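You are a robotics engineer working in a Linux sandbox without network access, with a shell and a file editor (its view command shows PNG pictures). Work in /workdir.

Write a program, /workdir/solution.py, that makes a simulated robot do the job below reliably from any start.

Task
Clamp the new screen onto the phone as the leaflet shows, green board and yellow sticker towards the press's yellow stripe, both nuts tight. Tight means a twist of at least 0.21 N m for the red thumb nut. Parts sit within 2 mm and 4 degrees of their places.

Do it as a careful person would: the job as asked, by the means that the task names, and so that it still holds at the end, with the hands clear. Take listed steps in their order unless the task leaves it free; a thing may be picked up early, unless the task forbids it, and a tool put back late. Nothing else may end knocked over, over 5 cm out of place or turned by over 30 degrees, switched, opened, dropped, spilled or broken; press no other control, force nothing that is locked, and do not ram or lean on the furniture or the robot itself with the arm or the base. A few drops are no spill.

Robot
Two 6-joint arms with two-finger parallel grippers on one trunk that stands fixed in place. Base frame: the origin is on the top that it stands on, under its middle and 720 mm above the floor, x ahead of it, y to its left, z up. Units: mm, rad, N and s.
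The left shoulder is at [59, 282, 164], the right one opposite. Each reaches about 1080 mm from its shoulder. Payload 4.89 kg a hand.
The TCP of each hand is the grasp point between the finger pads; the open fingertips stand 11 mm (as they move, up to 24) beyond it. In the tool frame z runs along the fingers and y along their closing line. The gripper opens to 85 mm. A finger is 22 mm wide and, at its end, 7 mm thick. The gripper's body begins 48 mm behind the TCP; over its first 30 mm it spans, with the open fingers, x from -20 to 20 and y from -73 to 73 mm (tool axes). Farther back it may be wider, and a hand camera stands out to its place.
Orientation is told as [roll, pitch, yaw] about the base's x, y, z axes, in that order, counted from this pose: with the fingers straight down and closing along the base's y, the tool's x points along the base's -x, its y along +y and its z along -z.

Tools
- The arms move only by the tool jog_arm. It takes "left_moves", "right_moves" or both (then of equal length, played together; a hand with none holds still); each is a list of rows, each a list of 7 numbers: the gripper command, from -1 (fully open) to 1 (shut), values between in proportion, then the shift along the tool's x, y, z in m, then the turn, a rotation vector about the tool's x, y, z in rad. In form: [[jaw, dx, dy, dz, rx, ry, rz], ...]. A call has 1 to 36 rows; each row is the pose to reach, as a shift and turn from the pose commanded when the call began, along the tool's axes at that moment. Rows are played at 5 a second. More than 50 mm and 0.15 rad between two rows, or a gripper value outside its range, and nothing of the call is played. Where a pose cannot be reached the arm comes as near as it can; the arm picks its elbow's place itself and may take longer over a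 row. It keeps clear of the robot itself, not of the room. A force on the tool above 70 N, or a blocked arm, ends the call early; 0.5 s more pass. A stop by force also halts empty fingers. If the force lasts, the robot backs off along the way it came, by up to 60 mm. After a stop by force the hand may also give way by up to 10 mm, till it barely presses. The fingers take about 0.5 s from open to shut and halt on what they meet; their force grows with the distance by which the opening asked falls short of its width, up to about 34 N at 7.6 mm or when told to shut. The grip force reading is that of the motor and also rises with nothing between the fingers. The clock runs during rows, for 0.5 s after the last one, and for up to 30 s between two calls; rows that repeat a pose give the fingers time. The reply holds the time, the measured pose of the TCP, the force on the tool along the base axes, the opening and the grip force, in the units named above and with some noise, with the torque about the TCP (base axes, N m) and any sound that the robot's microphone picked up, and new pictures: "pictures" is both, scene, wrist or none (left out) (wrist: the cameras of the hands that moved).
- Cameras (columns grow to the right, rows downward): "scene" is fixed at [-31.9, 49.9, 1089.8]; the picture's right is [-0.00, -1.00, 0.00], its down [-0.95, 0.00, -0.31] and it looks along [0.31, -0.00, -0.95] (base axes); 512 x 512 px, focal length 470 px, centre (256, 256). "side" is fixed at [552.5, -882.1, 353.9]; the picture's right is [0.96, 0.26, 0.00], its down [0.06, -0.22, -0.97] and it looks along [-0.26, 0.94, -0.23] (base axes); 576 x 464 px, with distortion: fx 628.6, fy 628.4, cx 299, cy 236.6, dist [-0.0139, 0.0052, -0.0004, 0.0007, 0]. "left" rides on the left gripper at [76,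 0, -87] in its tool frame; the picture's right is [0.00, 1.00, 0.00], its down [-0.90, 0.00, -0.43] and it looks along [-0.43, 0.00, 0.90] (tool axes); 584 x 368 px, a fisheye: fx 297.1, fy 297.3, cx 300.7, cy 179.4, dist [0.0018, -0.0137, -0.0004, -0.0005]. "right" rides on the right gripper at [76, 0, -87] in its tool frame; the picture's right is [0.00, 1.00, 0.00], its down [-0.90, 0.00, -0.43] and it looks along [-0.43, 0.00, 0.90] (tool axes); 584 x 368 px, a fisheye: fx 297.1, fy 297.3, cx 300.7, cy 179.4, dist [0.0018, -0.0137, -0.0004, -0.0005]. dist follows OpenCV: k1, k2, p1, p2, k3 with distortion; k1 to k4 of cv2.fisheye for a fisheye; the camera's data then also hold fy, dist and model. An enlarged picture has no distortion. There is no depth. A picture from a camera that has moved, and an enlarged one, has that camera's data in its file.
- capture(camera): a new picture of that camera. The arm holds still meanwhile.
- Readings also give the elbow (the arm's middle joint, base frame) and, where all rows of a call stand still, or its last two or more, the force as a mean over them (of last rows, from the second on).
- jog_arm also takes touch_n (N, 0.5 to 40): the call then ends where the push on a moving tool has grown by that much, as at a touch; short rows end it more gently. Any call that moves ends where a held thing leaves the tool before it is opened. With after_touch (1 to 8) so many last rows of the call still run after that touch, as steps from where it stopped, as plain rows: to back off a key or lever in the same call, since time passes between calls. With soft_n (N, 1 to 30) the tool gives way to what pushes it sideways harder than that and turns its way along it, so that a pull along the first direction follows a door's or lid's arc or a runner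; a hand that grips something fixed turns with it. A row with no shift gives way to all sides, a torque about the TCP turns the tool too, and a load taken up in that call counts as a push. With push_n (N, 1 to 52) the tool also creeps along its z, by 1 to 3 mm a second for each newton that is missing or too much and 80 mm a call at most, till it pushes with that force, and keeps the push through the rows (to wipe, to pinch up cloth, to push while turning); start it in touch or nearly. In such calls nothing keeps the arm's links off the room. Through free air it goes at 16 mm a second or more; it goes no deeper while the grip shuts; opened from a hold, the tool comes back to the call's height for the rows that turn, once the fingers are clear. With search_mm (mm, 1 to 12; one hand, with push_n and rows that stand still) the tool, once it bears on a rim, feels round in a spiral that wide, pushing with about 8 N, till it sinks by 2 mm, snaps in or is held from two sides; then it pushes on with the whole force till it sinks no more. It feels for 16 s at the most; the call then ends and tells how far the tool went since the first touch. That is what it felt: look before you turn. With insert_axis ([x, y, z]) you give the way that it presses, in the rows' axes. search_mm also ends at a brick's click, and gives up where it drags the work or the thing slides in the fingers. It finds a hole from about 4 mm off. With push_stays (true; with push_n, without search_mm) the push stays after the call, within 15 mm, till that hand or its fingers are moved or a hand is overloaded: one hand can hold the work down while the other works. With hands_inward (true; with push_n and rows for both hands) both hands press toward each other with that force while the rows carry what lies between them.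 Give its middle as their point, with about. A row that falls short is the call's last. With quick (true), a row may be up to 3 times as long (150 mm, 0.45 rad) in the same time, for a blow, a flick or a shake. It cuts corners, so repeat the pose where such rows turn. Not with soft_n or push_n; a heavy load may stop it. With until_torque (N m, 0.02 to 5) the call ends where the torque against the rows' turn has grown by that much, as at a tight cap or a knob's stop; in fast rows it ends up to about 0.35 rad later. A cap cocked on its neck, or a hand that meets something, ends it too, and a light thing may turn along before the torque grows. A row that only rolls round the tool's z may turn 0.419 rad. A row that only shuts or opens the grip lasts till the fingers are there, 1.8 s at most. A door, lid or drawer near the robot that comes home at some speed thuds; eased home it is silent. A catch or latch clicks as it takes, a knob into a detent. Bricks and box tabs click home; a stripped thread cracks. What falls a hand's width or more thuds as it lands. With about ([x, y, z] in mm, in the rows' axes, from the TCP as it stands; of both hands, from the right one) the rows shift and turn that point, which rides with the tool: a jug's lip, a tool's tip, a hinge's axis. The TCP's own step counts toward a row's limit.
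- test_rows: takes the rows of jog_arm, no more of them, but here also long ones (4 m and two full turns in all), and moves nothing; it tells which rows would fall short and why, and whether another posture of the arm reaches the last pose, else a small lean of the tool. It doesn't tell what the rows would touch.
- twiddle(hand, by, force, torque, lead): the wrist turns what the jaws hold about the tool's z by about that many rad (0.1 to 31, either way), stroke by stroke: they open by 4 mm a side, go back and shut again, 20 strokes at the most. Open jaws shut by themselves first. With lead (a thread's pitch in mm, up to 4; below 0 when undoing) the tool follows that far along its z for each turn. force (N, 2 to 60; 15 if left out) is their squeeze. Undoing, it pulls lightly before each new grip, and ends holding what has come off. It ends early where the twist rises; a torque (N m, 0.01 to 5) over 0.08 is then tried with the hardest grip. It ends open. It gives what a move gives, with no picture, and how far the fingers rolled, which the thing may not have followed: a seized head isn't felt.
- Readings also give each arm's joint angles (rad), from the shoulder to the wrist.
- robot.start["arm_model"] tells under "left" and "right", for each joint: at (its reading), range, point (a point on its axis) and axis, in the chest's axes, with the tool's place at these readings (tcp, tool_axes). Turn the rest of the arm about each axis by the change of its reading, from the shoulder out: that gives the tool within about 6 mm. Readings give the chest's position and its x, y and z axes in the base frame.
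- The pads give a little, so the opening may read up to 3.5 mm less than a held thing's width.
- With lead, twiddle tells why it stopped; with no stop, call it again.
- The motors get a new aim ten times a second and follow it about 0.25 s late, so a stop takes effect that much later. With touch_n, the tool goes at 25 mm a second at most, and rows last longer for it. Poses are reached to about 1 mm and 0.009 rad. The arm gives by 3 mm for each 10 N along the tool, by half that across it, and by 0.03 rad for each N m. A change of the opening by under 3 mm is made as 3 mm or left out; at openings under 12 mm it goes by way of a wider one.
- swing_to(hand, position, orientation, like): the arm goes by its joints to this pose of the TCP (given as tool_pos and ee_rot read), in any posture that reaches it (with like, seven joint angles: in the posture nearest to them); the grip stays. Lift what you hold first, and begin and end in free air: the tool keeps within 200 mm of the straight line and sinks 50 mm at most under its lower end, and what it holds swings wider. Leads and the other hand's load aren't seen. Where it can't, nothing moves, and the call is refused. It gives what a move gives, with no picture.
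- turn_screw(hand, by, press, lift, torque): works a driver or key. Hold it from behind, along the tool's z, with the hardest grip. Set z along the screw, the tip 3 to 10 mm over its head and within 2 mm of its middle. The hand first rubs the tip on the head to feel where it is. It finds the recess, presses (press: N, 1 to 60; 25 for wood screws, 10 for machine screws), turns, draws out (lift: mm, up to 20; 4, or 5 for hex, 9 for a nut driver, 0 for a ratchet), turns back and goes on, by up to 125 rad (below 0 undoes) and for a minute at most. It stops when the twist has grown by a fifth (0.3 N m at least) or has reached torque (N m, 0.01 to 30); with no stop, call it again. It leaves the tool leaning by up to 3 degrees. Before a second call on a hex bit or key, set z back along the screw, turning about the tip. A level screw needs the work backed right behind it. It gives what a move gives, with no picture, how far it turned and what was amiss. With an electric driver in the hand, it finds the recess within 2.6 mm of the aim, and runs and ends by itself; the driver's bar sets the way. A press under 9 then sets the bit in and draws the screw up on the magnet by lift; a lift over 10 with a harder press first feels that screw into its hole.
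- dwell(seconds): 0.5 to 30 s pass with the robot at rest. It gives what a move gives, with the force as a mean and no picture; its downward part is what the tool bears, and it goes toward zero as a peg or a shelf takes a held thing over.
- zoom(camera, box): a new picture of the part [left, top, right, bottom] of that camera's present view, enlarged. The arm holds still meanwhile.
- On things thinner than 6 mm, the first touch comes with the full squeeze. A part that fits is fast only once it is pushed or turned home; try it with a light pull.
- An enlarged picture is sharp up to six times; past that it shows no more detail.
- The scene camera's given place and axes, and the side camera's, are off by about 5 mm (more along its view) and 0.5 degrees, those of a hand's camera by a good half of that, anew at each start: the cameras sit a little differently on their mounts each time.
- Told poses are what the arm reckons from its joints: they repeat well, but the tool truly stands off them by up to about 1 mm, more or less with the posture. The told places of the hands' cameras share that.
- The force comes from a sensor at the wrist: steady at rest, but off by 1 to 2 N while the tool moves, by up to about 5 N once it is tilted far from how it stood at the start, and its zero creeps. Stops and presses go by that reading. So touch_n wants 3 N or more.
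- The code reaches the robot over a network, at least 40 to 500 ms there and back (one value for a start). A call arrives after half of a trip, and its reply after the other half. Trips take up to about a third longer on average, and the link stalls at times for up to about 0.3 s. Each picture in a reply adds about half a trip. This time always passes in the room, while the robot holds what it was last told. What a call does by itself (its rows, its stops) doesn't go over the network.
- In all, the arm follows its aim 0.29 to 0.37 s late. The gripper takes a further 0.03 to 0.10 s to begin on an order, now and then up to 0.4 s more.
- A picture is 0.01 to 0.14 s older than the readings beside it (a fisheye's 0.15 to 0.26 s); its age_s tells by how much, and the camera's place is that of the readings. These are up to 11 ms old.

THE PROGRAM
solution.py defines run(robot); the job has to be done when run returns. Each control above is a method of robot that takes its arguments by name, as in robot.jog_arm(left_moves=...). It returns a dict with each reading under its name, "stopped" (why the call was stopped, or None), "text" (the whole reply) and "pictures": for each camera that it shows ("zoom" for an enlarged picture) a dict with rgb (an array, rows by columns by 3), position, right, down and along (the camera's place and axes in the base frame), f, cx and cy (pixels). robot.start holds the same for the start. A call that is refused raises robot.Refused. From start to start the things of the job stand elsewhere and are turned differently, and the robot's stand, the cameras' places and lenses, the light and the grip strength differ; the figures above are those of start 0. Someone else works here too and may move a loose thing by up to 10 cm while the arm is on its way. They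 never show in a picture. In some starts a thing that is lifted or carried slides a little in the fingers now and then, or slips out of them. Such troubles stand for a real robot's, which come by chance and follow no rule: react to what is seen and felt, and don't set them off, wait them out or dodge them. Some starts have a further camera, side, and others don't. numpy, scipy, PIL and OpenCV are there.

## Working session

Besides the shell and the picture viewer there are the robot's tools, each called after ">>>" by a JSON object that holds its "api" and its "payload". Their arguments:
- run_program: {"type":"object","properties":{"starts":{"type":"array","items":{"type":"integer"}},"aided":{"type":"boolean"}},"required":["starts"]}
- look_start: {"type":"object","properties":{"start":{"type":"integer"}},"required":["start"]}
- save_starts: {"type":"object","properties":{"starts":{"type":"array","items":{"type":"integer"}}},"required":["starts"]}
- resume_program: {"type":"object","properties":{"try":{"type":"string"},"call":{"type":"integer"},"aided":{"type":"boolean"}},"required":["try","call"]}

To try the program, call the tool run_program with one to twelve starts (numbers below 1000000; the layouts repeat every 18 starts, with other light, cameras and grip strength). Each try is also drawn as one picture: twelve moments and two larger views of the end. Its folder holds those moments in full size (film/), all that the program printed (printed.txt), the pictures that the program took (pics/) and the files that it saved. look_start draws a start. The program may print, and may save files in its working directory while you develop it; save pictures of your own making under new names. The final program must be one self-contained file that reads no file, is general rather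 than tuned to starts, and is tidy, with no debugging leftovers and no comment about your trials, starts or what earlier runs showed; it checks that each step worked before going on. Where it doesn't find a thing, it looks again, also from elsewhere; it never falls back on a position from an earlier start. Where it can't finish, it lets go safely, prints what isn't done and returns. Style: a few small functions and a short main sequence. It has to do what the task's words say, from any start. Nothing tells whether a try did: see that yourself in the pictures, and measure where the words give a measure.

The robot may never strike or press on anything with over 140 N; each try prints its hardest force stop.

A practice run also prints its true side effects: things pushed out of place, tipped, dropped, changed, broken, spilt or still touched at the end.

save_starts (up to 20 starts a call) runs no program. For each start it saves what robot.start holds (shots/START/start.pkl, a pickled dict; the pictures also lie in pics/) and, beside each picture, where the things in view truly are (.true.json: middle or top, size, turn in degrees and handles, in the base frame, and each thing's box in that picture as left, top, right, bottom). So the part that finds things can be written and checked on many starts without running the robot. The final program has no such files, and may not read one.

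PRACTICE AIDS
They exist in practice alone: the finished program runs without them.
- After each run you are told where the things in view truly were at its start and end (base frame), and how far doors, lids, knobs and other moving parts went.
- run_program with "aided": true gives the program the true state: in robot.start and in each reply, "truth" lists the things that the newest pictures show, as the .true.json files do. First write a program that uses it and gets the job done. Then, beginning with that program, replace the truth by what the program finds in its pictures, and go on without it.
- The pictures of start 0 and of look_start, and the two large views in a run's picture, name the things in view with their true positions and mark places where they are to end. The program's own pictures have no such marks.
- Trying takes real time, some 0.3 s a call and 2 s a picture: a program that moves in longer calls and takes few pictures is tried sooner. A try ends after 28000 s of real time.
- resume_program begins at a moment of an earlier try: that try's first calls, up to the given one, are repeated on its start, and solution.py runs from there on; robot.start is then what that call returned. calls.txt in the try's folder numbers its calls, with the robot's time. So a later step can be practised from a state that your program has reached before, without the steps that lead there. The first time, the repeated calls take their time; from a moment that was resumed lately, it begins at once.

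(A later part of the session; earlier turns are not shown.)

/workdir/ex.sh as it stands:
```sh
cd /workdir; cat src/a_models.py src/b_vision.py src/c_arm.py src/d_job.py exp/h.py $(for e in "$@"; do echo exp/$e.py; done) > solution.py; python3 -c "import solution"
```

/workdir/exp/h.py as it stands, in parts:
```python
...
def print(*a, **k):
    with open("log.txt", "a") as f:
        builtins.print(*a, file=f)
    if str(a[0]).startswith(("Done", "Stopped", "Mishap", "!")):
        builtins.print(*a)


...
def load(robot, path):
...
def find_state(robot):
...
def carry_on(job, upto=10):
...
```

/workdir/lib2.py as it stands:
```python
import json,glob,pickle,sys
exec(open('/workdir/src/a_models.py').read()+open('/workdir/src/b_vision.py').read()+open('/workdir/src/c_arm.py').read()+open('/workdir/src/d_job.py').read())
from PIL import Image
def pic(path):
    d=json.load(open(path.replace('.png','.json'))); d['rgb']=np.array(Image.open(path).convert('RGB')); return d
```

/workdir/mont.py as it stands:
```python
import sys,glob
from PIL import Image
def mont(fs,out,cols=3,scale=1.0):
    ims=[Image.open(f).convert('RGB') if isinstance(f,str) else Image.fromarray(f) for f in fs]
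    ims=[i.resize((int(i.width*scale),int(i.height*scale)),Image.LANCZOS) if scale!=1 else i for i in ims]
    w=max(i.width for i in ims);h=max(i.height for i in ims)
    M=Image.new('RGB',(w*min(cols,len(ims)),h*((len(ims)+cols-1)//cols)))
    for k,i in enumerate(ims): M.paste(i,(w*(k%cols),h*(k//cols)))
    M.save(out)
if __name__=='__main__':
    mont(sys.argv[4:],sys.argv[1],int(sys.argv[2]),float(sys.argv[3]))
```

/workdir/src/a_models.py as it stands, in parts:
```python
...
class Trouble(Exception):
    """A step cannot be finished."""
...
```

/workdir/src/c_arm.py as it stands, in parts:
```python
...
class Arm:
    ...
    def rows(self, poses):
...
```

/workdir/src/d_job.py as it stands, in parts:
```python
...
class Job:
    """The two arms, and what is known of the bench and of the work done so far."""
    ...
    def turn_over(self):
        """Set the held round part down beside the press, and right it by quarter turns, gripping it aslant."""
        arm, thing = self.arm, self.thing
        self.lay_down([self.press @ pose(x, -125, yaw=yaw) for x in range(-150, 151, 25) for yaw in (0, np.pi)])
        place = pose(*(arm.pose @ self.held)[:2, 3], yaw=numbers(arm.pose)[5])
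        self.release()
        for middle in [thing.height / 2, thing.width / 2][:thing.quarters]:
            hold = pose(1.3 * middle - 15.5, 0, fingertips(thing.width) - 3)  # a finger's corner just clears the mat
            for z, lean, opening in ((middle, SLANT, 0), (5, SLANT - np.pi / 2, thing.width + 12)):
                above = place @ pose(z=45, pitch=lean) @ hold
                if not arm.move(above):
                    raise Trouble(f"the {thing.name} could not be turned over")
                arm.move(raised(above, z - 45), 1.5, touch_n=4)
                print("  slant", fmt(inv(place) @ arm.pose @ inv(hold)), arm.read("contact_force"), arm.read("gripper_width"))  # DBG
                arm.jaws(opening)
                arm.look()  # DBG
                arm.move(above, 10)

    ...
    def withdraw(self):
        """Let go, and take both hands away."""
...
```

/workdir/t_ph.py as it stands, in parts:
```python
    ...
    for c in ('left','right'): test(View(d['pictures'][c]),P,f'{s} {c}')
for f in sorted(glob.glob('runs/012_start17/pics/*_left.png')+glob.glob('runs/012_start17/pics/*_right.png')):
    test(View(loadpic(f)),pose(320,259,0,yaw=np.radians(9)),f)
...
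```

>>> {"api": "resume_program", "payload": {"try": "072_start91", "call": 392}}

```text
start 91: the program ran to its end; ended at 1319 s after 259 calls; force stops 0; side effects: none; picture: runs/074_start91/film.png
truly, at the start (base frame, mm): red press pad middle [92.0, 172.0, 3.0], turned 124.0 degrees; white phone body middle [307.0, 189.0, 4.0], turned -171.0 degrees; new phone screen middle [418.0, 16.0, 10.0], turned -93.0 degrees; blue press pad middle [98.0, -126.0, 3.0], turned -66.0 degrees; gold pressure bar middle [327.0, 9.0, 5.0], turned -93.0 degrees; white collar middle [340.0, -131.0, 5.0], turned 58.0 degrees; white collar middle [403.0, -218.0, 5.0], turned -81.0 degrees; red thumb nut middle [185.0, -174.0, 8.0], turned -113.0 degrees; red thumb nut middle [285.0, -177.0, 8.0], turned -58.0 degrees; screen press leaflet middle [574.0, 10.0, 133.0], turned -90.0 degrees; small white monitor middle [455.0, -435.0, 43.0], turned -90.0 degrees; black thumb nut middle [373.0, -330.0, 8.0], turned -90.0 degrees; monitor rest middle [455.0, -435.0, 9.0], turned -90.0 degrees; short orange spacer middle [380.0, -407.0, 10.0], turned -90.0 degrees; black thumb nut middle [315.0, -330.0, 8.0], turned -90.0 degrees; long black spacer middle [380.0, -475.0, 28.0], turned -90.0 degrees
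truly, at the end (base frame, mm): red press pad middle [221.0, 8.0, 19.0], turned 90.0 degrees; white phone body middle [221.0, 9.0, 26.0], turned -90.0 degrees; new phone screen middle [221.0, 9.0, 30.0], turned -90.0 degrees; blue press pad middle [221.0, 9.0, 35.0], turned -90.0 degrees; gold pressure bar middle [221.0, 9.0, 43.0], turned -90.0 degrees; white collar middle [221.0, -77.0, 52.0], turned -92.0 degrees; white collar middle [221.0, 94.0, 52.0], turned -128.0 degrees; red thumb nut middle [220.0, 95.0, 64.0], turned -4.0 degrees; red thumb nut middle [221.0, -77.0, 64.0], turned 39.0 degrees
Mishap: slipped.
Mishap: the thumb nut had to be turned over.
Done
```

```bash
cd /workdir && grep -v "^  both" runs/074_start91/log.txt | cut -c1-170 | head -60; ls runs/074_start91/pics | grep -v json | head -30 | tr '\n' ' '
```

```text
===== thumb nut 844.5
saved 8 at call 368
Mishap: slipped.
  TROUBLE slipped None
  press [-0.10 -0.02 -0.00 | -0.00 -0.02 0.05] 0.92
  seated [0.00 0.00 0.00 | 0.00 0.00 0.00] 0.0
  press [0.01 0.34 -0.01 | -0.02 0.01 0.05] 0.93
  seated [0.00 0.00 0.00 | 0.00 0.00 -0.00] 0.0
  press [0.02 -0.25 -0.66 | 0.03 -0.01 0.03] 0.92
  seated [0.00 0.00 0.00 | 0.00 0.00 0.00] 0.0
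  sighting [240.00 -156.00 0.00 | 0.00 0.00 0.00] 0.81
  plan right 2 0
  posture [(0, np.float64(0.62)), (1, np.float64(0.17)), (2, np.float64(0.92))] [239.58 -155.39 0.24 | 0.11 -0.03 -1.84]
  plan right 2 0
  hover right [('[239.39 -154.87 0.03 | -0.09 0.16 -2.18]', 0.79), ('[238.87 -154.53 -1.94 | -0.34 -0.05 1.26]', 0.77), ('[239.41 -154.85 -0.19 | -0.18 -0.09 -9.01]', 0.7
  low [239.52 -155.52 0.64 | 0.25 0.19 -0.05] 0.92
  grip [-0.13 0.06 -27.46 | 0.03 0.06 -150.07] 30.0 25.3 [0.3 0.2 0.6]
  in hand [0.13 0.31 -27.63 | -0.04 -0.28 0.00] 0.73 30.0 
  laid [348.40 -139.60 28.00 | 0.00 -0.11 90.01] [-0.3 -0.4  3.4]
  slant [0.41 -0.01 6.89 | 0.29 49.79 0.46] [-0.6 -0.3  0.1] 41.4
  KEY 417 jog_arm stopped in row 22 (right hand) the force on the tool changed by as much as was asked; the commanded pose now lies on the row's line, as far along as the
  slant [0.20 0.41 15.27 | -0.11 -40.11 0.17] [0.7 0.7 0.4] 29.6
  slant [-0.05 0.18 15.08 | -0.23 49.62 -0.23] [-1.   0.2  0. ] 41.4
  KEY 428 jog_arm stopped in row 3 (right hand) the force on the tool changed by as much as was asked; the commanded pose now lies on the row's line, as far along as the 
  slant [-0.12 -0.64 8.11 | 0.11 -40.22 -0.40] [0.6 0.6 0.1] 28.1
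Mishap: the thumb nut had to be turned over.
  TROUBLE the thumb nut had to be turned over None
  press [-0.31 0.05 -0.07 | -0.00 -0.03 -0.10] 0.92
  seated [0.00 -0.00 0.00 | 0.00 0.00 -0.00] 0.0
  press [0.24 -0.09 0.07 | -0.01 -0.01 -0.05] 0.92
  seated [0.00 -0.00 0.00 | 0.00 0.00 0.00] 0.0
  press [-0.05 0.36 -0.36 | 0.03 -0.00 0.21] 0.91
  seated [0.00 0.00 0.00 | 0.00 0.00 0.00] 0.0
  sighting [350.00 -138.00 0.00 | 0.00 0.00 0.00] 0.84
  plan right 7 0
  posture [(0, np.float64(0.93)), (1, np.float64(0.37)), (2, np.float64(0.52))] [349.02 -138.66 0.33 | -0.01 -0.13 -4.30]
  hover right [('[349.00 -138.01 0.05 | 0.09 0.03 5.73]', 0.86), ('[348.69 -137.55 -1.65 | -0.11 0.00 3.53]', 0.84), ('[348.96 -138.03 -0.15 | -0.08 0.02 5.24]', 0.83)]
  low [348.53 -138.73 0.43 | 0.18 -0.03 -0.27] 0.94
  grip [0.11 0.70 -27.67 | -0.07 -0.05 -120.21] 29.6 26.2 [0.2 0.  0.1]
  in hand [-0.23 0.47 -27.14 | -0.20 0.43 -0.00] 0.7 29.6 
  in hand [-0.11 0.42 -27.27 | -0.38 0.30 -0.00] 0.74 29.6 
  press [0.08 -0.05 0.10 | -0.01 0.02 0.01] 0.91
  in hand [0.23 0.34 -27.73 | -0.51 -0.01 0.00] 0.76 29.6 
  in hand [0.45 0.30 -27.97 | -0.64 -0.29 0.01] 0.77 29.6 
  press [0.02 -0.42 -0.18 | -0.01 -0.03 -0.11] 0.92
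  KEY 474 jog_arm stopped in row 10 (right hand) the force on the tool changed by as much as was asked; the commanded pose now lies on the row's line, as far along as the
  in hand [0.60 0.28 -28.15 | -0.65 -1.33 0.02] 0.78 29.6 
  down False [0.34 0.19 7.49 | 0.15 -1.13 -0.12] [0.5 0.  0.6] [0.   0.04 0.02]
  press [-0.10 -0.26 -0.20 | -0.01 -0.03 -0.12] 0.93
  seated [-0.13 0.11 7.41 | -0.16 -0.54 0.00] 0.93
  press [0.05 -0.21 -0.06 | -0.00 -0.01 -0.08] 0.92
  seated [-0.18 0.11 7.86 | -0.20 -0.46 0.00] 0.87
  nut right [0.19 -0.16 0.51 | -0.00 0.01 -0.01] 0.83 64.5
  stroke True 5.5 [-3.7 -1.3  0.7] [-0.05  0.04  0.01] []
  nut right [0.17 0.17 0.46 | -0.00 0.01 0.02] 0.85 63.41
  stroke True 5.5 [-1.3  2.9  0. ] [ 0.   -0.02  0.07] []
  nut right [-0.05 -0.41 0.43 | 0.00 0.00 0.00] 0.82 62.31
  stroke True 5.5 [-0.6  3.   2.3] [0.15 0.07 0.04] []
  nut right [-0.07 -0.38 0.47 | 0.00 -0.01 0.01] 0.78 61.22
  stroke True 5.5 [-2.1  3.9  3.4] [-0.08  0.01  0.04] []
442_zoom.png 447_zoom.png 448_zoom.png 450_zoom.png 451_zoom.png 453_zoom.png 454_zoom.png 458_right.png 461_right.png 465_right.png 466_zoom.png 469_right.png 471_zoom.png 476_zoom.png 490_right.png 495_right.png 500_right.png 507_right.png 513_zoom.png 514_zoom.png 516_zoom.png 517_zoom.png 519_zoom.png 520_zoom.png 523_right.png 526_right.png 530_right.png 531_zoom.png 534_zoom.png 539_zoom.png 
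```

```bash
cd /workdir && P=runs/074_start91/pics; python3 mont.py /tmp/m.png 2 1 $P/490_right.png $P/495_right.png $P/500_right.png $P/507_right.png
```

```text
(no output)
```

View /tmp/m.png

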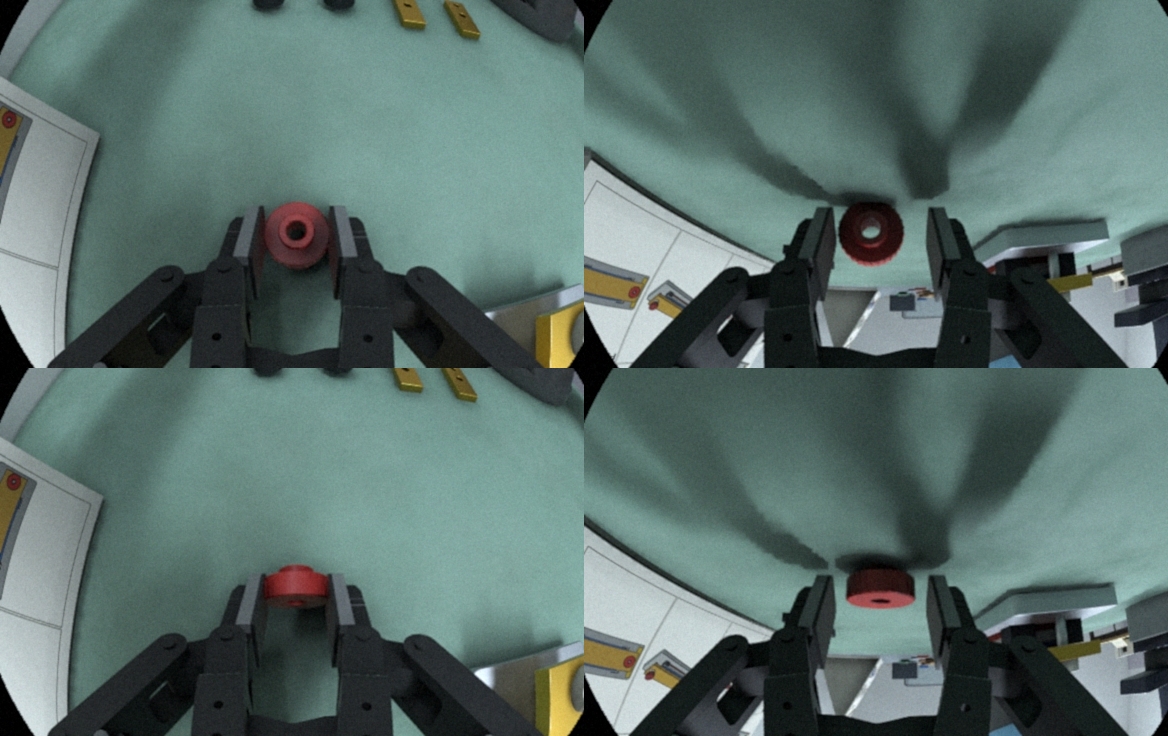

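```bash
cd /workdir && sed -i 's/(5, SLANT - np.pi \/ 2, thing.width + 12))/(5, SLANT - np.pi \/ 2, thing.width + 20))/' src/d_job.py && cat > exp/edge.py <<'EOF'


_pick = Job.pick


def run(robot):
    job = load(robot, find_state(robot))
    staged = set()

    def pick(self, thing):
        if len(self.placed) not in staged:
            staged.add(len(self.placed))
            _pick(self, thing)
            self.thing = thing._replace(quarters=1, height=max(thing.height, 11))
            self.turn_over()
            raise Trouble("staged on its edge")
        return _pick(self, thing)
    Job.pick = pick
    carry_on(job, 9)
    job.withdraw()
EOF
bash ex.sh edge; grep saved runs/072_start95/log.txt | tr '\n' ';'
```

```text
saved 0 at call 44;saved 1 at call 71;saved 2 at call 98;saved 3 at call 124;saved 4 at call 160;saved 5 at call 187;saved 6 at call 222;saved 7 at call 250;saved 8 at call 329;saved 9 at call 408;
```

>>> {"api": "resume_program", "payload": {"try": "072_start95", "call": 187}}

```text
start 95: the program ran to its end; ended at 1913 s after 704 calls; force stops 0; side effects: none; picture: runs/075_start95/film.png
truly, at the start (base frame, mm): red press pad middle [101.0, 166.0, 3.0], turned -79.0 degrees; white phone body middle [276.0, 273.0, 4.0], turned 94.0 degrees; new phone screen middle [465.0, 82.0, 10.0], turned -89.0 degrees; blue press pad middle [96.0, -140.0, 3.0], turned 51.0 degrees; gold pressure bar middle [382.0, 198.0, 5.0], turned -87.0 degrees; white collar middle [437.0, -107.0, 5.0], turned -117.0 degrees; white collar middle [325.0, -216.0, 5.0], turned -153.0 degrees; red thumb nut middle [361.0, -59.0, 8.0], turned 80.0 degrees; red thumb nut middle [368.0, 52.0, 8.0], turned 159.0 degrees; screen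 press leaflet middle [614.0, -3.0, 133.0], turned -92.0 degrees; black thumb nut middle [423.0, -280.0, 8.0], turned -90.0 degrees; small white monitor middle [505.0, -385.0, 43.0], turned -90.0 degrees; black thumb nut middle [365.0, -280.0, 8.0], turned -90.0 degrees; short orange spacer middle [430.0, -357.0, 10.0], turned -90.0 degrees; monitor rest middle [505.0, -385.0, 9.0], turned -90.0 degrees; gold board clamp middle [305.0, -280.0, 4.0], turned -90.0 degrees
truly, at the end (base frame, mm): red press pad middle [271.0, 60.0, 19.0], turned -90.0 degrees; white phone body middle [271.0, 60.0, 26.0], turned -90.0 degrees; new phone screen middle [271.0, 60.0, 30.0], turned -90.0 degrees; blue press pad middle [271.0, 60.0, 35.0], turned 90.0 degrees; gold pressure bar middle [271.0, 60.0, 43.0], turned -90.0 degrees; white collar middle [270.0, 147.0, 53.0], turned -69.0 degrees; white collar middle [271.0, -25.0, 53.0], turned -8.0 degrees; red thumb nut middle [270.0, 146.0, 65.0], turned 16.0 degrees; red thumb nut middle [271.0, -26.0, 65.0], turned -93.0 degrees
Mishap: staged on its edge.
Mishap: the collar was not found.
Mishap: the collar had to be turned over.
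Mishap: the thumb nut is not in the fingers.
Mishap: the thumb nut needs a better grip.
Mishap: the thumb nut had to be turned over.
Done
```

```bash
cd /workdir && grep -v "^  both\|  press \|seated\|stroke\|  nut \|KEY" runs/075_start95/log.txt | sed 's/np.float64//g' | cut -c1-150 | head -150
```

```text
state /workdir/runs/072_start95/state_5.pkl 187
===== collar 428.3
saved 5 at call 187
  sighting [324.00 -216.00 0.00 | 0.00 0.00 0.00] 0.9
  plan right 0 0
  hover right [('[325.27 -215.55 -0.06 | 0.06 0.24 -0.56]', 0.56), ('[325.27 -215.55 -0.06 | 0.06 0.24 -0.56]', 0.56), ('[325.36 -215.50 -0.15 | 0.09 
  low [325.18 -215.74 0.07 | -0.04 0.27 -0.60] 0.99
  grip [0.40 -0.03 -26.43 | 0.21 -0.20 -14.90] 21.2 21.6 [-0.2 -0.4  1. ]
  in hand [0.29 0.21 -26.37 | 0.13 -0.23 -0.00] 0.72 21.2 
  in hand [0.76 0.24 -27.03 | 0.11 -0.42 -0.00] 0.68 21.2 multi
  laid [397.70 -15.70 27.00 | 0.00 0.06 90.01] [-0.4 -1.4  0.8]
  slant [-0.04 0.09 5.83 | -0.17 49.73 -0.00] [ 0.1 -2.3  0.2] 34.5
  slant [0.15 -0.36 14.72 | -0.23 -40.34 0.17] [-1.1  1.1  2.9] 20.5
Mishap: staged on its edge.
  TROUBLE staged on its edge None
  sighting [434.00 -108.00 0.00 | 0.00 0.00 0.00] 0.84
  plan right 4 0
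  posture [(0, (0.98)), (1, (0.33)), (2, 0)] [436.71 -106.32 0.16 | 0.05 -0.04 -44.94]
  hover right [('[436.82 -106.26 0.04 | -0.06 0.22 -0.50]', 0.57), ('[433.17 -109.82 13.96 | -0.11 0.33 3.09]', 0.55), ('[436.80 -106.30 0.10 | -0.07 
  low [436.39 -106.31 0.02 | -0.15 0.27 0.70] 0.96
  grip [0.12 -0.39 -26.68 | -0.31 -0.30 -44.98] 20.5 21.7 [-0.6 -0.7  0.3]
  in hand [0.26 0.13 -26.37 | -0.46 0.50 -0.00] 0.65 20.5 multi
  in hand [0.42 0.15 -26.45 | -0.48 -0.22 0.00] 0.66 20.5 multi
  in hand [0.44 0.21 -26.47 | -0.53 -0.41 0.00] 0.74 20.5 
  in hand [0.50 0.20 -26.55 | -0.56 -0.42 0.00] 0.75 20.5 
  in hand [0.71 0.18 -24.53 | -0.64 -24.41 0.26] 0.74 20.5 multi
  down True [0.68 0.00 2.09 | -0.18 -23.90 -0.10] [ 0.2 -1.3  3.5] [0.2  0.   0.03]
===== collar 607.9
saved 6 at call 274
  sighting [398.00 -16.00 0.00 | 0.00 0.00 0.00] 0.44
  plan right 1 0
  hover right []
  sighting [398.00 -16.00 0.00 | 0.00 0.00 0.00] 0.44
  plan right 2 0
  hover right []
  sighting [272.00 180.00 0.00 | 0.00 0.00 0.00] 0.41
  plan left 64 0
  hover left []
  sighting [548.00 -428.00 0.00 | 0.00 0.00 0.00] 0.52
  plan right 1 0
  hover right []
  sighting [398.00 -12.00 0.00 | 0.00 0.00 0.00] 0.46
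  plan right 1 0
  hover right []
  sighting [-46.00 380.00 0.00 | 0.00 0.00 0.00] 0.42
  sighting [546.00 -370.00 0.00 | 0.00 0.00 0.00] 0.46
  plan right 15 0
  hover right []
  sighting [416.00 178.00 0.00 | 0.00 0.00 0.00] 0.43
  plan left 60 0
  hover left []
Mishap: the collar was not found.
  TROUBLE the collar was not found None
  sighting [548.00 -422.00 0.00 | 0.00 0.00 0.00] 0.53
  plan right 1 0
  posture [(0, (-0.39)), (1, (0.36)), (2, 0)] [548.00 -422.00 0.00 | 0.00 0.00 0.00]
  hover right []
  sighting [234.00 -36.00 0.00 | 0.00 0.00 0.00] 0.5
  plan right 76 0
  posture [(0, (-0.83)), (1, (0.42)), (2, 0)] [234.00 -36.00 0.00 | 0.00 0.00 0.00]
  hover right []
  sighting [310.00 -36.00 0.00 | 0.00 0.00 0.00] 0.45
  plan right 87 0
  posture [(0, (0.25)), (1, (0.37)), (2, 0)] [310.00 -36.00 0.00 | 0.00 0.00 0.00]
  hover right []
  sighting [398.00 -20.00 0.00 | 0.00 0.00 0.00] 0.44
  plan right 1 0
  posture [(0, (0.32)), (1, (0.37)), (2, 0)] [398.00 -20.00 0.00 | 0.00 0.00 0.00]
  hover right []
  sighting [310.00 144.00 0.00 | 0.00 0.00 0.00] 0.41
  plan left 92 0
  posture [(0, (0.14)), (1, (0.29)), (2, 0)] [310.00 144.00 0.00 | 0.00 0.00 0.00]
  hover left []
  sighting [272.00 176.00 0.00 | 0.00 0.00 0.00] 0.53
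  plan left 91 0
  posture [(0, (0.23)), (1, (0.39)), (2, 0)] [272.00 176.00 0.00 | 0.00 0.00 0.00]
  hover left []
  sighting [398.00 -18.00 0.00 | 0.00 0.00 0.00] 0.44
  plan left 1 0
  posture [(0, (0.22)), (1, (0.91)), (2, 0)] [397.26 -13.14 -0.12 | -0.01 -1.27 90.89]
  plan left 3 0
  hover left [('[397.39 -13.23 -1.55 | -0.00 -1.27 90.23]', 0.88), ('[397.38 -12.86 -0.34 | 0.01 -0.93 90.31]', 0.88), ('[397.39 -12.97 -0.68 | 0.00 -
  low [397.82 -13.43 -1.37 | -0.01 -0.90 90.41] 0.99
  grip [-0.32 0.13 -29.18 | -0.01 -0.22 -179.93] 20.5 21.6 [ 1.1  0.  -0.6]
  in hand [0.13 -0.03 -29.20 | -0.03 -0.29 -180.00] 0.8 20.5 
  laid [397.50 134.40 27.70 | 0.29 0.00 -89.78] [0.7 0.  0.2]
  slant [-0.38 -0.24 10.90 | -0.17 49.79 0.00] [ 2.5 -1.1 -1.9] 33.6
  slant [0.58 0.47 9.97 | 0.11 -40.28 -0.40] [-0.6  0.2  0.9] 20.5
Mishap: the collar had to be turned over.
  TROUBLE the collar had to be turned over None
  sighting [398.00 132.00 0.00 | 0.00 0.00 0.00] 0.89
  plan left 3 0
  posture [(0, (0.98)), (1, (0.26)), (2, 0)] [398.73 133.40 -0.02 | 0.12 -0.14 10.73]
  hover left [('[398.85 133.43 0.15 | -0.44 0.13 -58.40]', 0.71), ('[398.31 133.14 -0.25 | -0.13 -0.14 -10.19]', 0.6), ('[398.37 133.23 -0.32 | 0.13 -
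  low [398.69 133.35 0.07 | 0.04 0.22 -1.02] 0.98
  grip [0.20 -0.30 -25.74 | -0.18 0.02 149.88] 21.6 17.9 [ 0.9 -0.3 -0.5]
  in hand [0.36 -0.04 -26.22 | 0.12 -0.22 -0.00] 0.82 21.6 
  in hand [0.71 -0.06 -26.65 | 0.12 -0.28 -0.00] 0.75 21.6 
  in hand [0.59 -0.05 -26.57 | 0.11 -0.16 -0.00] 0.84 21.6 
  in hand [0.53 -0.05 -26.51 | 0.06 -0.10 -0.00] 0.85 21.6 
  in hand [0.54 -0.02 -26.62 | 0.06 0.35 0.00] 0.74 21.6 
  down True [0.00 0.01 -0.68 | -0.08 0.33 -0.05] [ 1.1  0.5 -0.1] [-0.08  0.13  0.  ]
===== thumb nut 1334.0
saved 7 at call 557
  sighting [360.00 -58.00 0.00 | 0.00 0.00 0.00] 0.87
  plan left 1 0
  hover left [('[368.00 53.26 0.45 | 1.67 0.46 -2.51]', 0.77), ('[368.00 53.26 0.44 | 1.68 0.48 -2.61]', 0.77), ('[360.81 -58.48 -0.16 | -0.17 -0.28 5
  plan left 24 0
  hover left [('[368.06 52.96 0.05 | 1.38 0.68 -4.98]', 0.85), ('[368.10 52.72 0.07 | -0.26 0.18 4.66]', 0.84), ('[368.12 52.80 0.09 | -0.16 0.09 2.02
  low [367.98 52.95 0.51 | 0.90 0.37 -1.89] 0.98
  grip [0.39 0.65 -26.99 | 0.17 -0.40 74.72] 29.7 21.3 [ 1.4 -0.4 -1.4]
  in hand [1.10 0.16 -27.21 | 0.25 -1.41 -0.01] 0.77 29.7 
  STOP 572 jog_arm stopped in row 5 (left hand): the held thing left the tool; the commanded pose is now the measured one
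Mishap: the thumb nut is not in the fingers.
  TROUBLE the thumb nut is not in the fingers stopped in row 5 (left hand): the held thing left the tool; the commanded pose is now the measured one
  sighting [360.00 -58.00 0.00 | 0.00 0.00 0.00] 0.87
  plan left 2 0
  posture [(0, (0.96)), (1, (0.32)), (2, (0.54))] [361.61 -58.57 0.16 | -0.15 0.01 5.16]
  hover left [('[359.96 -58.64 -3.61 | -0.05 0.06 -0.48]', 0.86), ('[360.20 -58.57 -2.98 | -0.03 0.04 -1.88]', 0.85), ('[361.21 -58.28 -0.21 | 0.00 -0
  low [361.53 -58.49 0.13 | -0.03 0.10 -2.11] 0.97
  grip [-0.17 -0.09 -27.07 | -0.20 -0.36 164.90] 28.1 21.5 [ 1.3 -0.1 -0.1]
  in hand [-0.87 0.04 -26.18 | 0.26 0.28 0.00] 0.81 28.1 
  in hand [-0.25 -0.02 -26.89 | 0.19 -0.19 -0.00] 0.65 28.1 multi
  in hand [-0.22 -0.04 -26.89 | 0.13 -0.08 0.00] 0.56 28.1 multi
  in hand [0.72 -0.42 -27.81 | 0.13 -1.48 -0.00] 0.63 28.1 multi
  in hand [-2.14 -0.17 -25.00 | 0.05 2.63 0.00] 0.65 28.1 multi
  down False [-2.77 0.53 18.49 | 0.09 4.07 -0.14] [ 1.3  1.9 -0.6] [-0.01  0.2   0.02]
  in hand [-2.16 -0.24 -24.97 | 0.06 3.18 0.00] 0.69 28.1 multi
  in hand [-1.91 -0.19 -25.18 | -0.02 2.12 0.00] 0.66 28.1 multi
  down False [0.83 -0.61 19.43 | -0.27 -1.08 0.20] [ 0.8 -0.6 -0.4] [0.08 0.11 0.01]
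  in hand [-1.40 -0.20 -25.68 | -0.08 1.45 0.00] 0.64 28.1 multi
  in hand [-1.23 -0.31 -25.85 | -0.14 1.26 0.00] 0.62 28.1 multi
  down False [0.71 -0.09 18.64 | -0.12 -0.17 -0.08] [ 1.1  0.8 -0.1] [-0.1   0.14  0.01]
  in hand [-0.99 -0.34 -26.10 | -0.20 1.07 0.00] 0.64 28.1 multi
  in hand [-1.23 -0.21 -25.96 | -0.31 1.67 0.00] 0.72 28.1 
  down False [-1.03 0.62 8.20 | -0.17 0.76 -0.25] [ 1.4 -0.1 -3.1] [ 0.    0.18 -0.02]
===== thumb nut 1559.2
saved 8 at call 697
  sighting [416.00 122.00 0.00 | 0.00 0.00 0.00] 0.81
  plan left 4 0
  hover left [('[419.07 123.62 -0.18 | -0.32 0.01 -7.99]', 0.7), ('[419.11 123.57 -0.15 | -0.35 0.04 3.59]', 0.69), ('[419.34 122.21 -0.13 | -5.86 0.0
  low [418.40 120.94 -0.63 | -18.39 -0.21 -4.10] 0.52
  plan left 3 0
  hover left [('[418.92 123.79 -0.17 | 0.29 0.25 -5.45]', 0.66), ('[418.84 123.71 -0.37 | 0.12 0.46 1.03]', 0.64), ('[418.85 123.75 -0.33 | 0.44 0.38 
  low [416.68 122.49 -0.88 | 0.19 0.33 -9.29] 0.84
  grip [-0.13 -0.23 -26.98 | 0.13 0.03 -30.02] 29.9 17.3 [ 0.4  1.1 -0.4]
  in hand [2.02 -0.28 -30.62 | 0.21 -0.72 -0.00] 0.58 29.9 multi
  in hand [6.24 -0.03 -34.92 | 0.17 12.56 0.04] 0.64 29.9 multi
Mishap: the thumb nut needs a better grip.
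  TROUBLE the thumb nut needs a better grip None
```

```bash
cd /workdir && grep -v "^  both\|  press \|seated\|stroke\|  nut \|KEY" runs/075_start95/log.txt | sed 's/np.float64//g' | cut -c1-150 | sed -n '151,185p'; ls runs/075_start95/pics | grep -v json | tr '\n' ' ' | sed 's/_zoom.png/z/g; s/_left.png/L/g; s/_right.png/R/g'
```

```text
  laid [364.00 179.70 26.80 | 0.11 -0.11 0.23] [ 0.6  0.8 -0.3]
  sighting [364.00 178.00 0.00 | 0.00 0.00 0.00] 0.78
  plan left 2 0
  posture [(0, (0.59)), (1, (0.1)), (2, (0.95))] [366.69 180.09 0.18 | -0.06 0.13 -1.35]
  plan left 2 0
  hover left [('[366.51 179.91 -0.15 | -0.00 -0.25 0.26]', 0.79), ('[366.34 179.69 -0.81 | -0.15 -0.26 1.35]', 0.78), ('[366.55 179.93 -0.08 | -0.03 -
  low [367.03 179.96 0.17 | -0.14 -0.06 -2.01] 0.96
  grip [-0.08 -0.06 -27.43 | 0.14 -0.02 135.07] 29.9 17.0 [1.  1.  0.3]
  in hand [0.51 -0.08 -27.67 | -0.13 -0.19 0.00] 0.83 29.9 
  laid [396.60 112.10 27.50 | -0.11 -0.17 -89.61] [-0.2  0.8  2.3]
  slant [0.11 0.17 6.89 | 0.11 49.79 0.11] [ 2.3  0.3 -1.5] 42.1
  slant [0.00 0.31 15.37 | -0.23 -40.11 0.11] [-0.9  1.1  1.5] 29.9
  slant [0.31 -0.03 15.23 | 0.00 49.79 0.11] [ 2.4 -0.9 -1.8] 49.9
  slant [-0.28 0.23 9.03 | 0.17 -40.34 -0.23] [-0.7  0.5  0.9] 28.1
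Mishap: the thumb nut had to be turned over.
  TROUBLE the thumb nut had to be turned over None
  sighting [394.00 110.00 0.00 | 0.00 0.00 0.00] 0.87
  plan left 6 0
  posture [(0, (0.95)), (1, (0.31)), (2, (0.58))] [396.59 111.08 0.11 | -0.06 0.07 1.64]
  hover left [('[396.42 110.96 0.03 | -0.12 0.24 30.57]', 0.79), ('[396.38 110.57 -1.47 | 0.07 0.03 0.65]', 0.75), ('[396.49 110.98 -0.32 | 0.05 -0.00
  low [396.57 111.05 0.23 | -0.17 0.20 0.61] 1.0
  grip [-0.03 -0.16 -27.07 | 0.07 0.02 104.91] 29.7 21.0 [ 0.3  0.8 -0.6]
  in hand [0.58 -0.06 -27.56 | -0.08 -0.46 0.00] 0.83 29.7 
  in hand [0.74 -0.08 -27.72 | -0.09 -0.61 0.00] 0.85 29.7 
  in hand [0.66 -0.12 -27.65 | -0.12 -0.47 0.00] 0.79 29.7 
  in hand [0.96 -0.12 -27.95 | -0.17 -0.71 0.00] 0.8 29.7 
  in hand [1.28 -0.12 -28.13 | -0.17 -1.93 0.00] 0.86 29.7 
  down False [1.03 0.03 6.54 | -0.02 -1.45 0.15] [ 0.6  0.1 -0.6] [-0.1   0.1   0.02]
Done
224z 237R 239z 244z 247z 260R 266R 271z 272z 274z 275z 277z 278z 281R 285R 290R 291z 293z 298z 302z 304z 305z 308z 309z 312z 316z 317z 320R 324R 327R 331R 344L 348L 351L 363R 366R 428_scene.png 439R 452L 456z 457z 460z 461z 463z 464z 467L 470L 482R 483z 486R 487z 490R 491z 494R 495z 507L 508z 516R 520R 531L 532z 535L 536z 539L 542z 547z 559L 565L 570z 571z 573z 574z 576z 578z 581L 584L 588L 589z 591z 596z 599z 601z 602z 605z 606z 609z 613z 614z 617L 620L 622z 628z 639z 640z 642z 643z 645z 646z 649L 652L 656L 657z 659z 664z 667z 671z 672z 675z 676z 679z 682z 683z 686z 689z 690z 693z 696z 697z 700z 704z 705z 709z 710z 713z 719z 726z 732z 738z 744z 750z 756z 760L 762z 767L 769z 774z 777z 789z 790z 792z 793z 795z 796z 799L 802L 806L 807z 810L 812z 817z 831L 836L 841L 847L 852z 853z 855z 856z 858z 859z 863L 866L 870L 871z 873z 878z 881z 883z 884z 887z 888z 891z 895z 896z 900z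 901z 904z 910z 916z 923z 929z 935z 941z 947z 
```

```bash
cd /workdir && P=runs/075_start95/pics; python3 mont.py /tmp/m.png 4 0.6 $P/495z.png $P/495_zoom.png $P/532_zoom.png $P/302_zoom.png $P/309_zoom.png $P/659_zoom.png $P/664_zoom.png $P/667_zoom.png $P/672_zoom.png $P/675_zoom.png $P/679_zoom.png $P/682_zoom.png $P/686_zoom.png 2>/dev/null || python3 mont.py /tmp/m.png 4 0.6 $P/495_zoom.png $P/532_zoom.png $P/302_zoom.png $P/309_zoom.png $P/659_zoom.png $P/664_zoom.png $P/667_zoom.png $P/672_zoom.png $P/675_zoom.png $P/679_zoom.png $P/682_zoom.png $P/686_zoom.png
```

```text
(no output)
```

View /tmp/m.png

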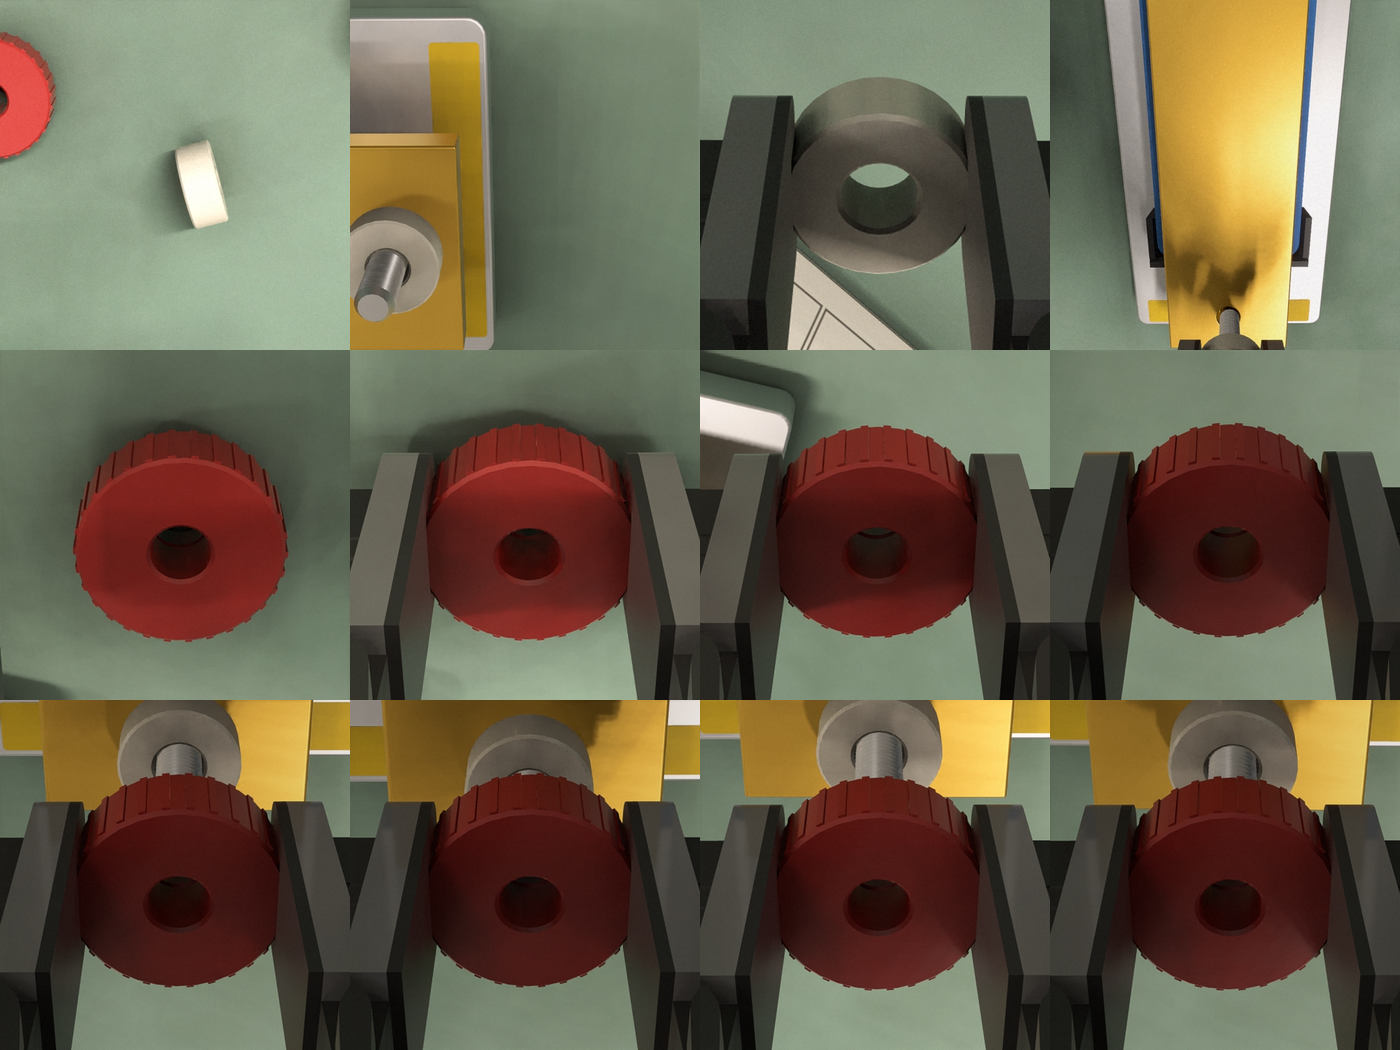

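```bash
cd /workdir && cat > /tmp/st.py <<'EOF'
import glob,re,numpy as np
num=lambda s:[float(x) for x in re.findall(r"-?\d+\.\d+",s)]
for name in ("collar","thumb nut"):
    dev=[];downs=[];sup=[]
    for f in sorted(glob.glob("runs/06[4-9]*/log.txt")+glob.glob("runs/072*/log.txt")):
        cur=None
        for l in open(f):
            if l.startswith("====="): cur=l[6:].rsplit(" ",1)[0]; n=0
            if cur!=name: continue
            if l.startswith("  grip"): g=num(l); n=0
            if l.startswith("  in hand"): v=num(l); dev.append(np.array(v[:3])-g[:3]); sup.append(v[6]); last=v
            if l.startswith("  down"):
                n+=1; v=num(l)
                if v[2]>14: downs.append((f[5:16],n,v[:3],last[:3],last[6:8]))
    dev=np.array(dev)
    print(name,len(dev),"dx pct",np.percentile(dev[:,0],[1,5,50,95,99]).round(2),"dz",np.percentile(dev[:,2],[1,5,50,95,99]).round(2),"sup",np.percentile(sup,[1,5,50]))
    for d in downs: print("   ",d)
EOF
python3 /tmp/st.py
```

```text
collar 450 dx pct [-2.61 -0.46  0.35  1.12  2.03] dz [-1.8  -1.04 -0.28  1.2   2.86] sup [0.63 0.66 0.75]
    ('064_start42', 1, [-0.45, -0.09, 24.62], [0.53, 0.06, -27.06], [0.75, 21.1])
    ('064_start44', 1, [-0.59, 0.05, 25.62], [0.24, -0.07, -26.89], [0.89, 22.1])
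    ('066_start52', 1, [0.21, 0.27, 25.47], [0.73, -0.08, -27.15], [0.85, 21.6])
    ('066_start52', 2, [-0.22, -0.0, 24.86], [0.79, -0.07, -27.0], [0.82, 21.6])
    ('066_start59', 1, [-0.1, 0.1, 25.14], [0.65, -0.35, -27.09], [0.86, 21.6])
    ('067_start68', 1, [-0.23, 0.19, 25.92], [0.18, 0.05, -26.1], [0.79, 20.5])
    ('069_start79', 1, [0.16, 0.16, 24.51], [0.98, 0.22, -26.8], [0.82, 21.8])
    ('069_start86', 1, [-0.14, 0.01, 25.24], [0.13, -0.25, -26.87], [0.79, 20.4])
    ('072_start88', 1, [-0.62, 0.12, 25.55], [0.52, -0.27, -26.67], [0.86, 21.7])
    ('072_start93', 1, [-0.23, 0.04, 25.34], [0.27, -0.07, -26.44], [0.78, 20.5])
    ('072_start94', 1, [0.12, 0.18, 29.41], [-2.62, -0.09, -24.23], [0.77, 20.4])
    ('072_start94', 2, [0.17, -0.27, 29.57], [-2.81, -0.09, -23.99], [0.79, 20.4])
    ('072_start94', 3, [1.98, -0.16, 26.71], [-0.76, -0.14, -26.41], [0.71, 20.4])
    ('072_start94', 4, [-0.51, -0.27, 25.53], [-0.43, -0.14, -26.78], [0.7, 20.4])
    ('072_start94', 5, [-0.13, 0.73, 29.05], [-2.37, -0.03, -24.48], [0.77, 20.4])
    ('072_start94', 6, [0.33, -0.9, 28.44], [-2.09, -0.04, -24.84], [0.75, 20.4])
    ('072_start94', 7, [1.79, 1.09, 28.42], [-1.95, -0.02, -25.0], [0.78, 20.4])
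    ('072_start94', 8, [1.08, -1.46, 28.3], [-2.02, -0.02, -24.93], [0.76, 20.4])
    ('072_start94', 9, [-0.15, 0.74, 28.7], [-2.25, -0.02, -24.65], [0.79, 20.4])
    ('072_start94', 10, [-0.33, -1.2, 29.18], [-2.68, -0.06, -24.11], [0.81, 20.4])
thumb nut 461 dx pct [-1.16 -0.42  0.34  1.51  2.09] dz [-2.26 -1.02 -0.22  0.63  1.59] sup [0.59 0.63 0.73]
    ('064_start45', 1, [0.11, 0.23, 16.69], [1.1, -0.12, -27.73], [0.81, 29.5])
    ('066_start52', 1, [0.02, 0.27, 17.53], [-0.85, -0.19, -26.39], [0.66, 27.6])
    ('066_start60', 1, [0.16, -0.45, 15.91], [1.34, 0.12, -28.92], [0.66, 28.7])
    ('066_start60', 2, [-0.44, 0.09, 15.89], [0.52, 0.1, -28.03], [0.61, 28.7])
    ('067_start63', 1, [0.13, 0.37, 16.21], [1.26, -0.2, -27.56], [0.81, 30.0])
    ('067_start65', 1, [0.86, -0.21, 15.45], [0.92, -0.41, -28.2], [0.81, 30.0])
    ('067_start65', 2, [-1.02, 0.54, 16.2], [0.99, -0.4, -28.27], [0.83, 30.0])
    ('067_start73', 1, [0.57, 0.02, 15.59], [1.53, 0.06, -28.36], [0.72, 29.6])
    ('067_start73', 2, [-0.11, -0.19, 16.06], [0.95, 0.13, -27.66], [0.71, 29.6])
    ('069_start78', 1, [-0.05, -0.12, 16.4], [1.6, 0.07, -27.81], [0.69, 28.8])
    ('069_start78', 2, [-0.41, -0.34, 16.13], [2.34, 0.11, -28.47], [0.68, 28.8])
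    ('069_start78', 3, [-0.38, 0.21, 16.55], [2.11, 0.12, -28.22], [0.65, 28.8])
    ('069_start78', 4, [-1.02, 0.33, 16.2], [2.37, 0.17, -28.35], [0.69, 28.8])
    ('069_start78', 5, [0.46, 0.62, 15.67], [1.89, 0.2, -27.79], [0.65, 28.8])
    ('069_start78', 6, [-0.27, -0.38, 15.88], [1.72, 0.14, -27.56], [0.65, 28.4])
    ('069_start83', 1, [-0.34, -0.13, 17.08], [-0.31, 0.05, -26.62], [0.67, 29.6])
    ('072_start60', 1, [0.87, 0.28, 15.59], [1.39, -0.29, -28.48], [0.74, 28.7])
    ('072_start60', 2, [-0.92, 0.45, 16.94], [0.86, -0.3, -28.03], [0.71, 28.7])
    ('072_start78', 1, [-0.12, 0.33, 16.68], [1.63, 0.35, -27.61], [0.79, 30.0])
    ('072_start89', 1, [0.36, 0.17, 16.06], [1.25, -0.2, -28.15], [0.78, 29.5])
    ('072_start89', 2, [-0.64, 0.23, 17.37], [1.23, -0.19, -28.12], [0.79, 29.5])
```

```bash
cd /workdir && cat > /tmp/coll.py <<'EOF'
import sys; sys.path.insert(0,"/workdir")
from lib2 import *
import re
num=lambda s:[float(x) for x in re.findall(r"-?\d+\.\d+",s)]
out=[]
for d in sorted(glob.glob("runs/066_*")+glob.glob("runs/067_*")+glob.glob("runs/069_*")+glob.glob("runs/072_*")):
    try: c,st=pickle.load(open(d+"/state_5.pkl","rb"))
    except Exception: continue
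    mounts={a["side"]:a["mount"] for a in st["arms"]}
    calls=[l.split() for l in open(d+"/calls.txt") if l[0].isdigit()]
    zc=[int(l[0]) for l in calls if l[-1]=="zoom"]
    files=sorted(glob.glob(d+"/pics/*_zoom.png"),key=lambda f:int(f.split("/")[-1].split("_")[0]))
    if len(files)!=len(zc): print(d,len(files),len(zc)); continue
    k=sum(z<=c for z in zc); on=False; rows=[]
    for l in open(d+"/log.txt"):
        if l.startswith("saved 5"): on=True; name="collar"
        if not on: continue
        if l.startswith("====="): name=l[6:].rsplit(" ",1)[0]
        if l.startswith("  plan"): side=l.split()[1]
        if l.startswith("  grip"): g=num(l); gid=(d,k)
        if l.startswith("  in hand"): v=num(l); rows.append(dict(file=files[k],name=name,mount=mounts[side],grip=g,gid=gid,was=v,opening=v[7]))
        if l.startswith(("  low","  in hand","  press","  seated","  nut ")): k+=1
    if k!=len(files): print(d,"mismatch",k,len(files)); continue
    out+=rows
print(len(out)); pickle.dump(out,open("/tmp/inhand.pkl","wb"))
EOF
python3 /tmp/coll.py
```

```text
800
```

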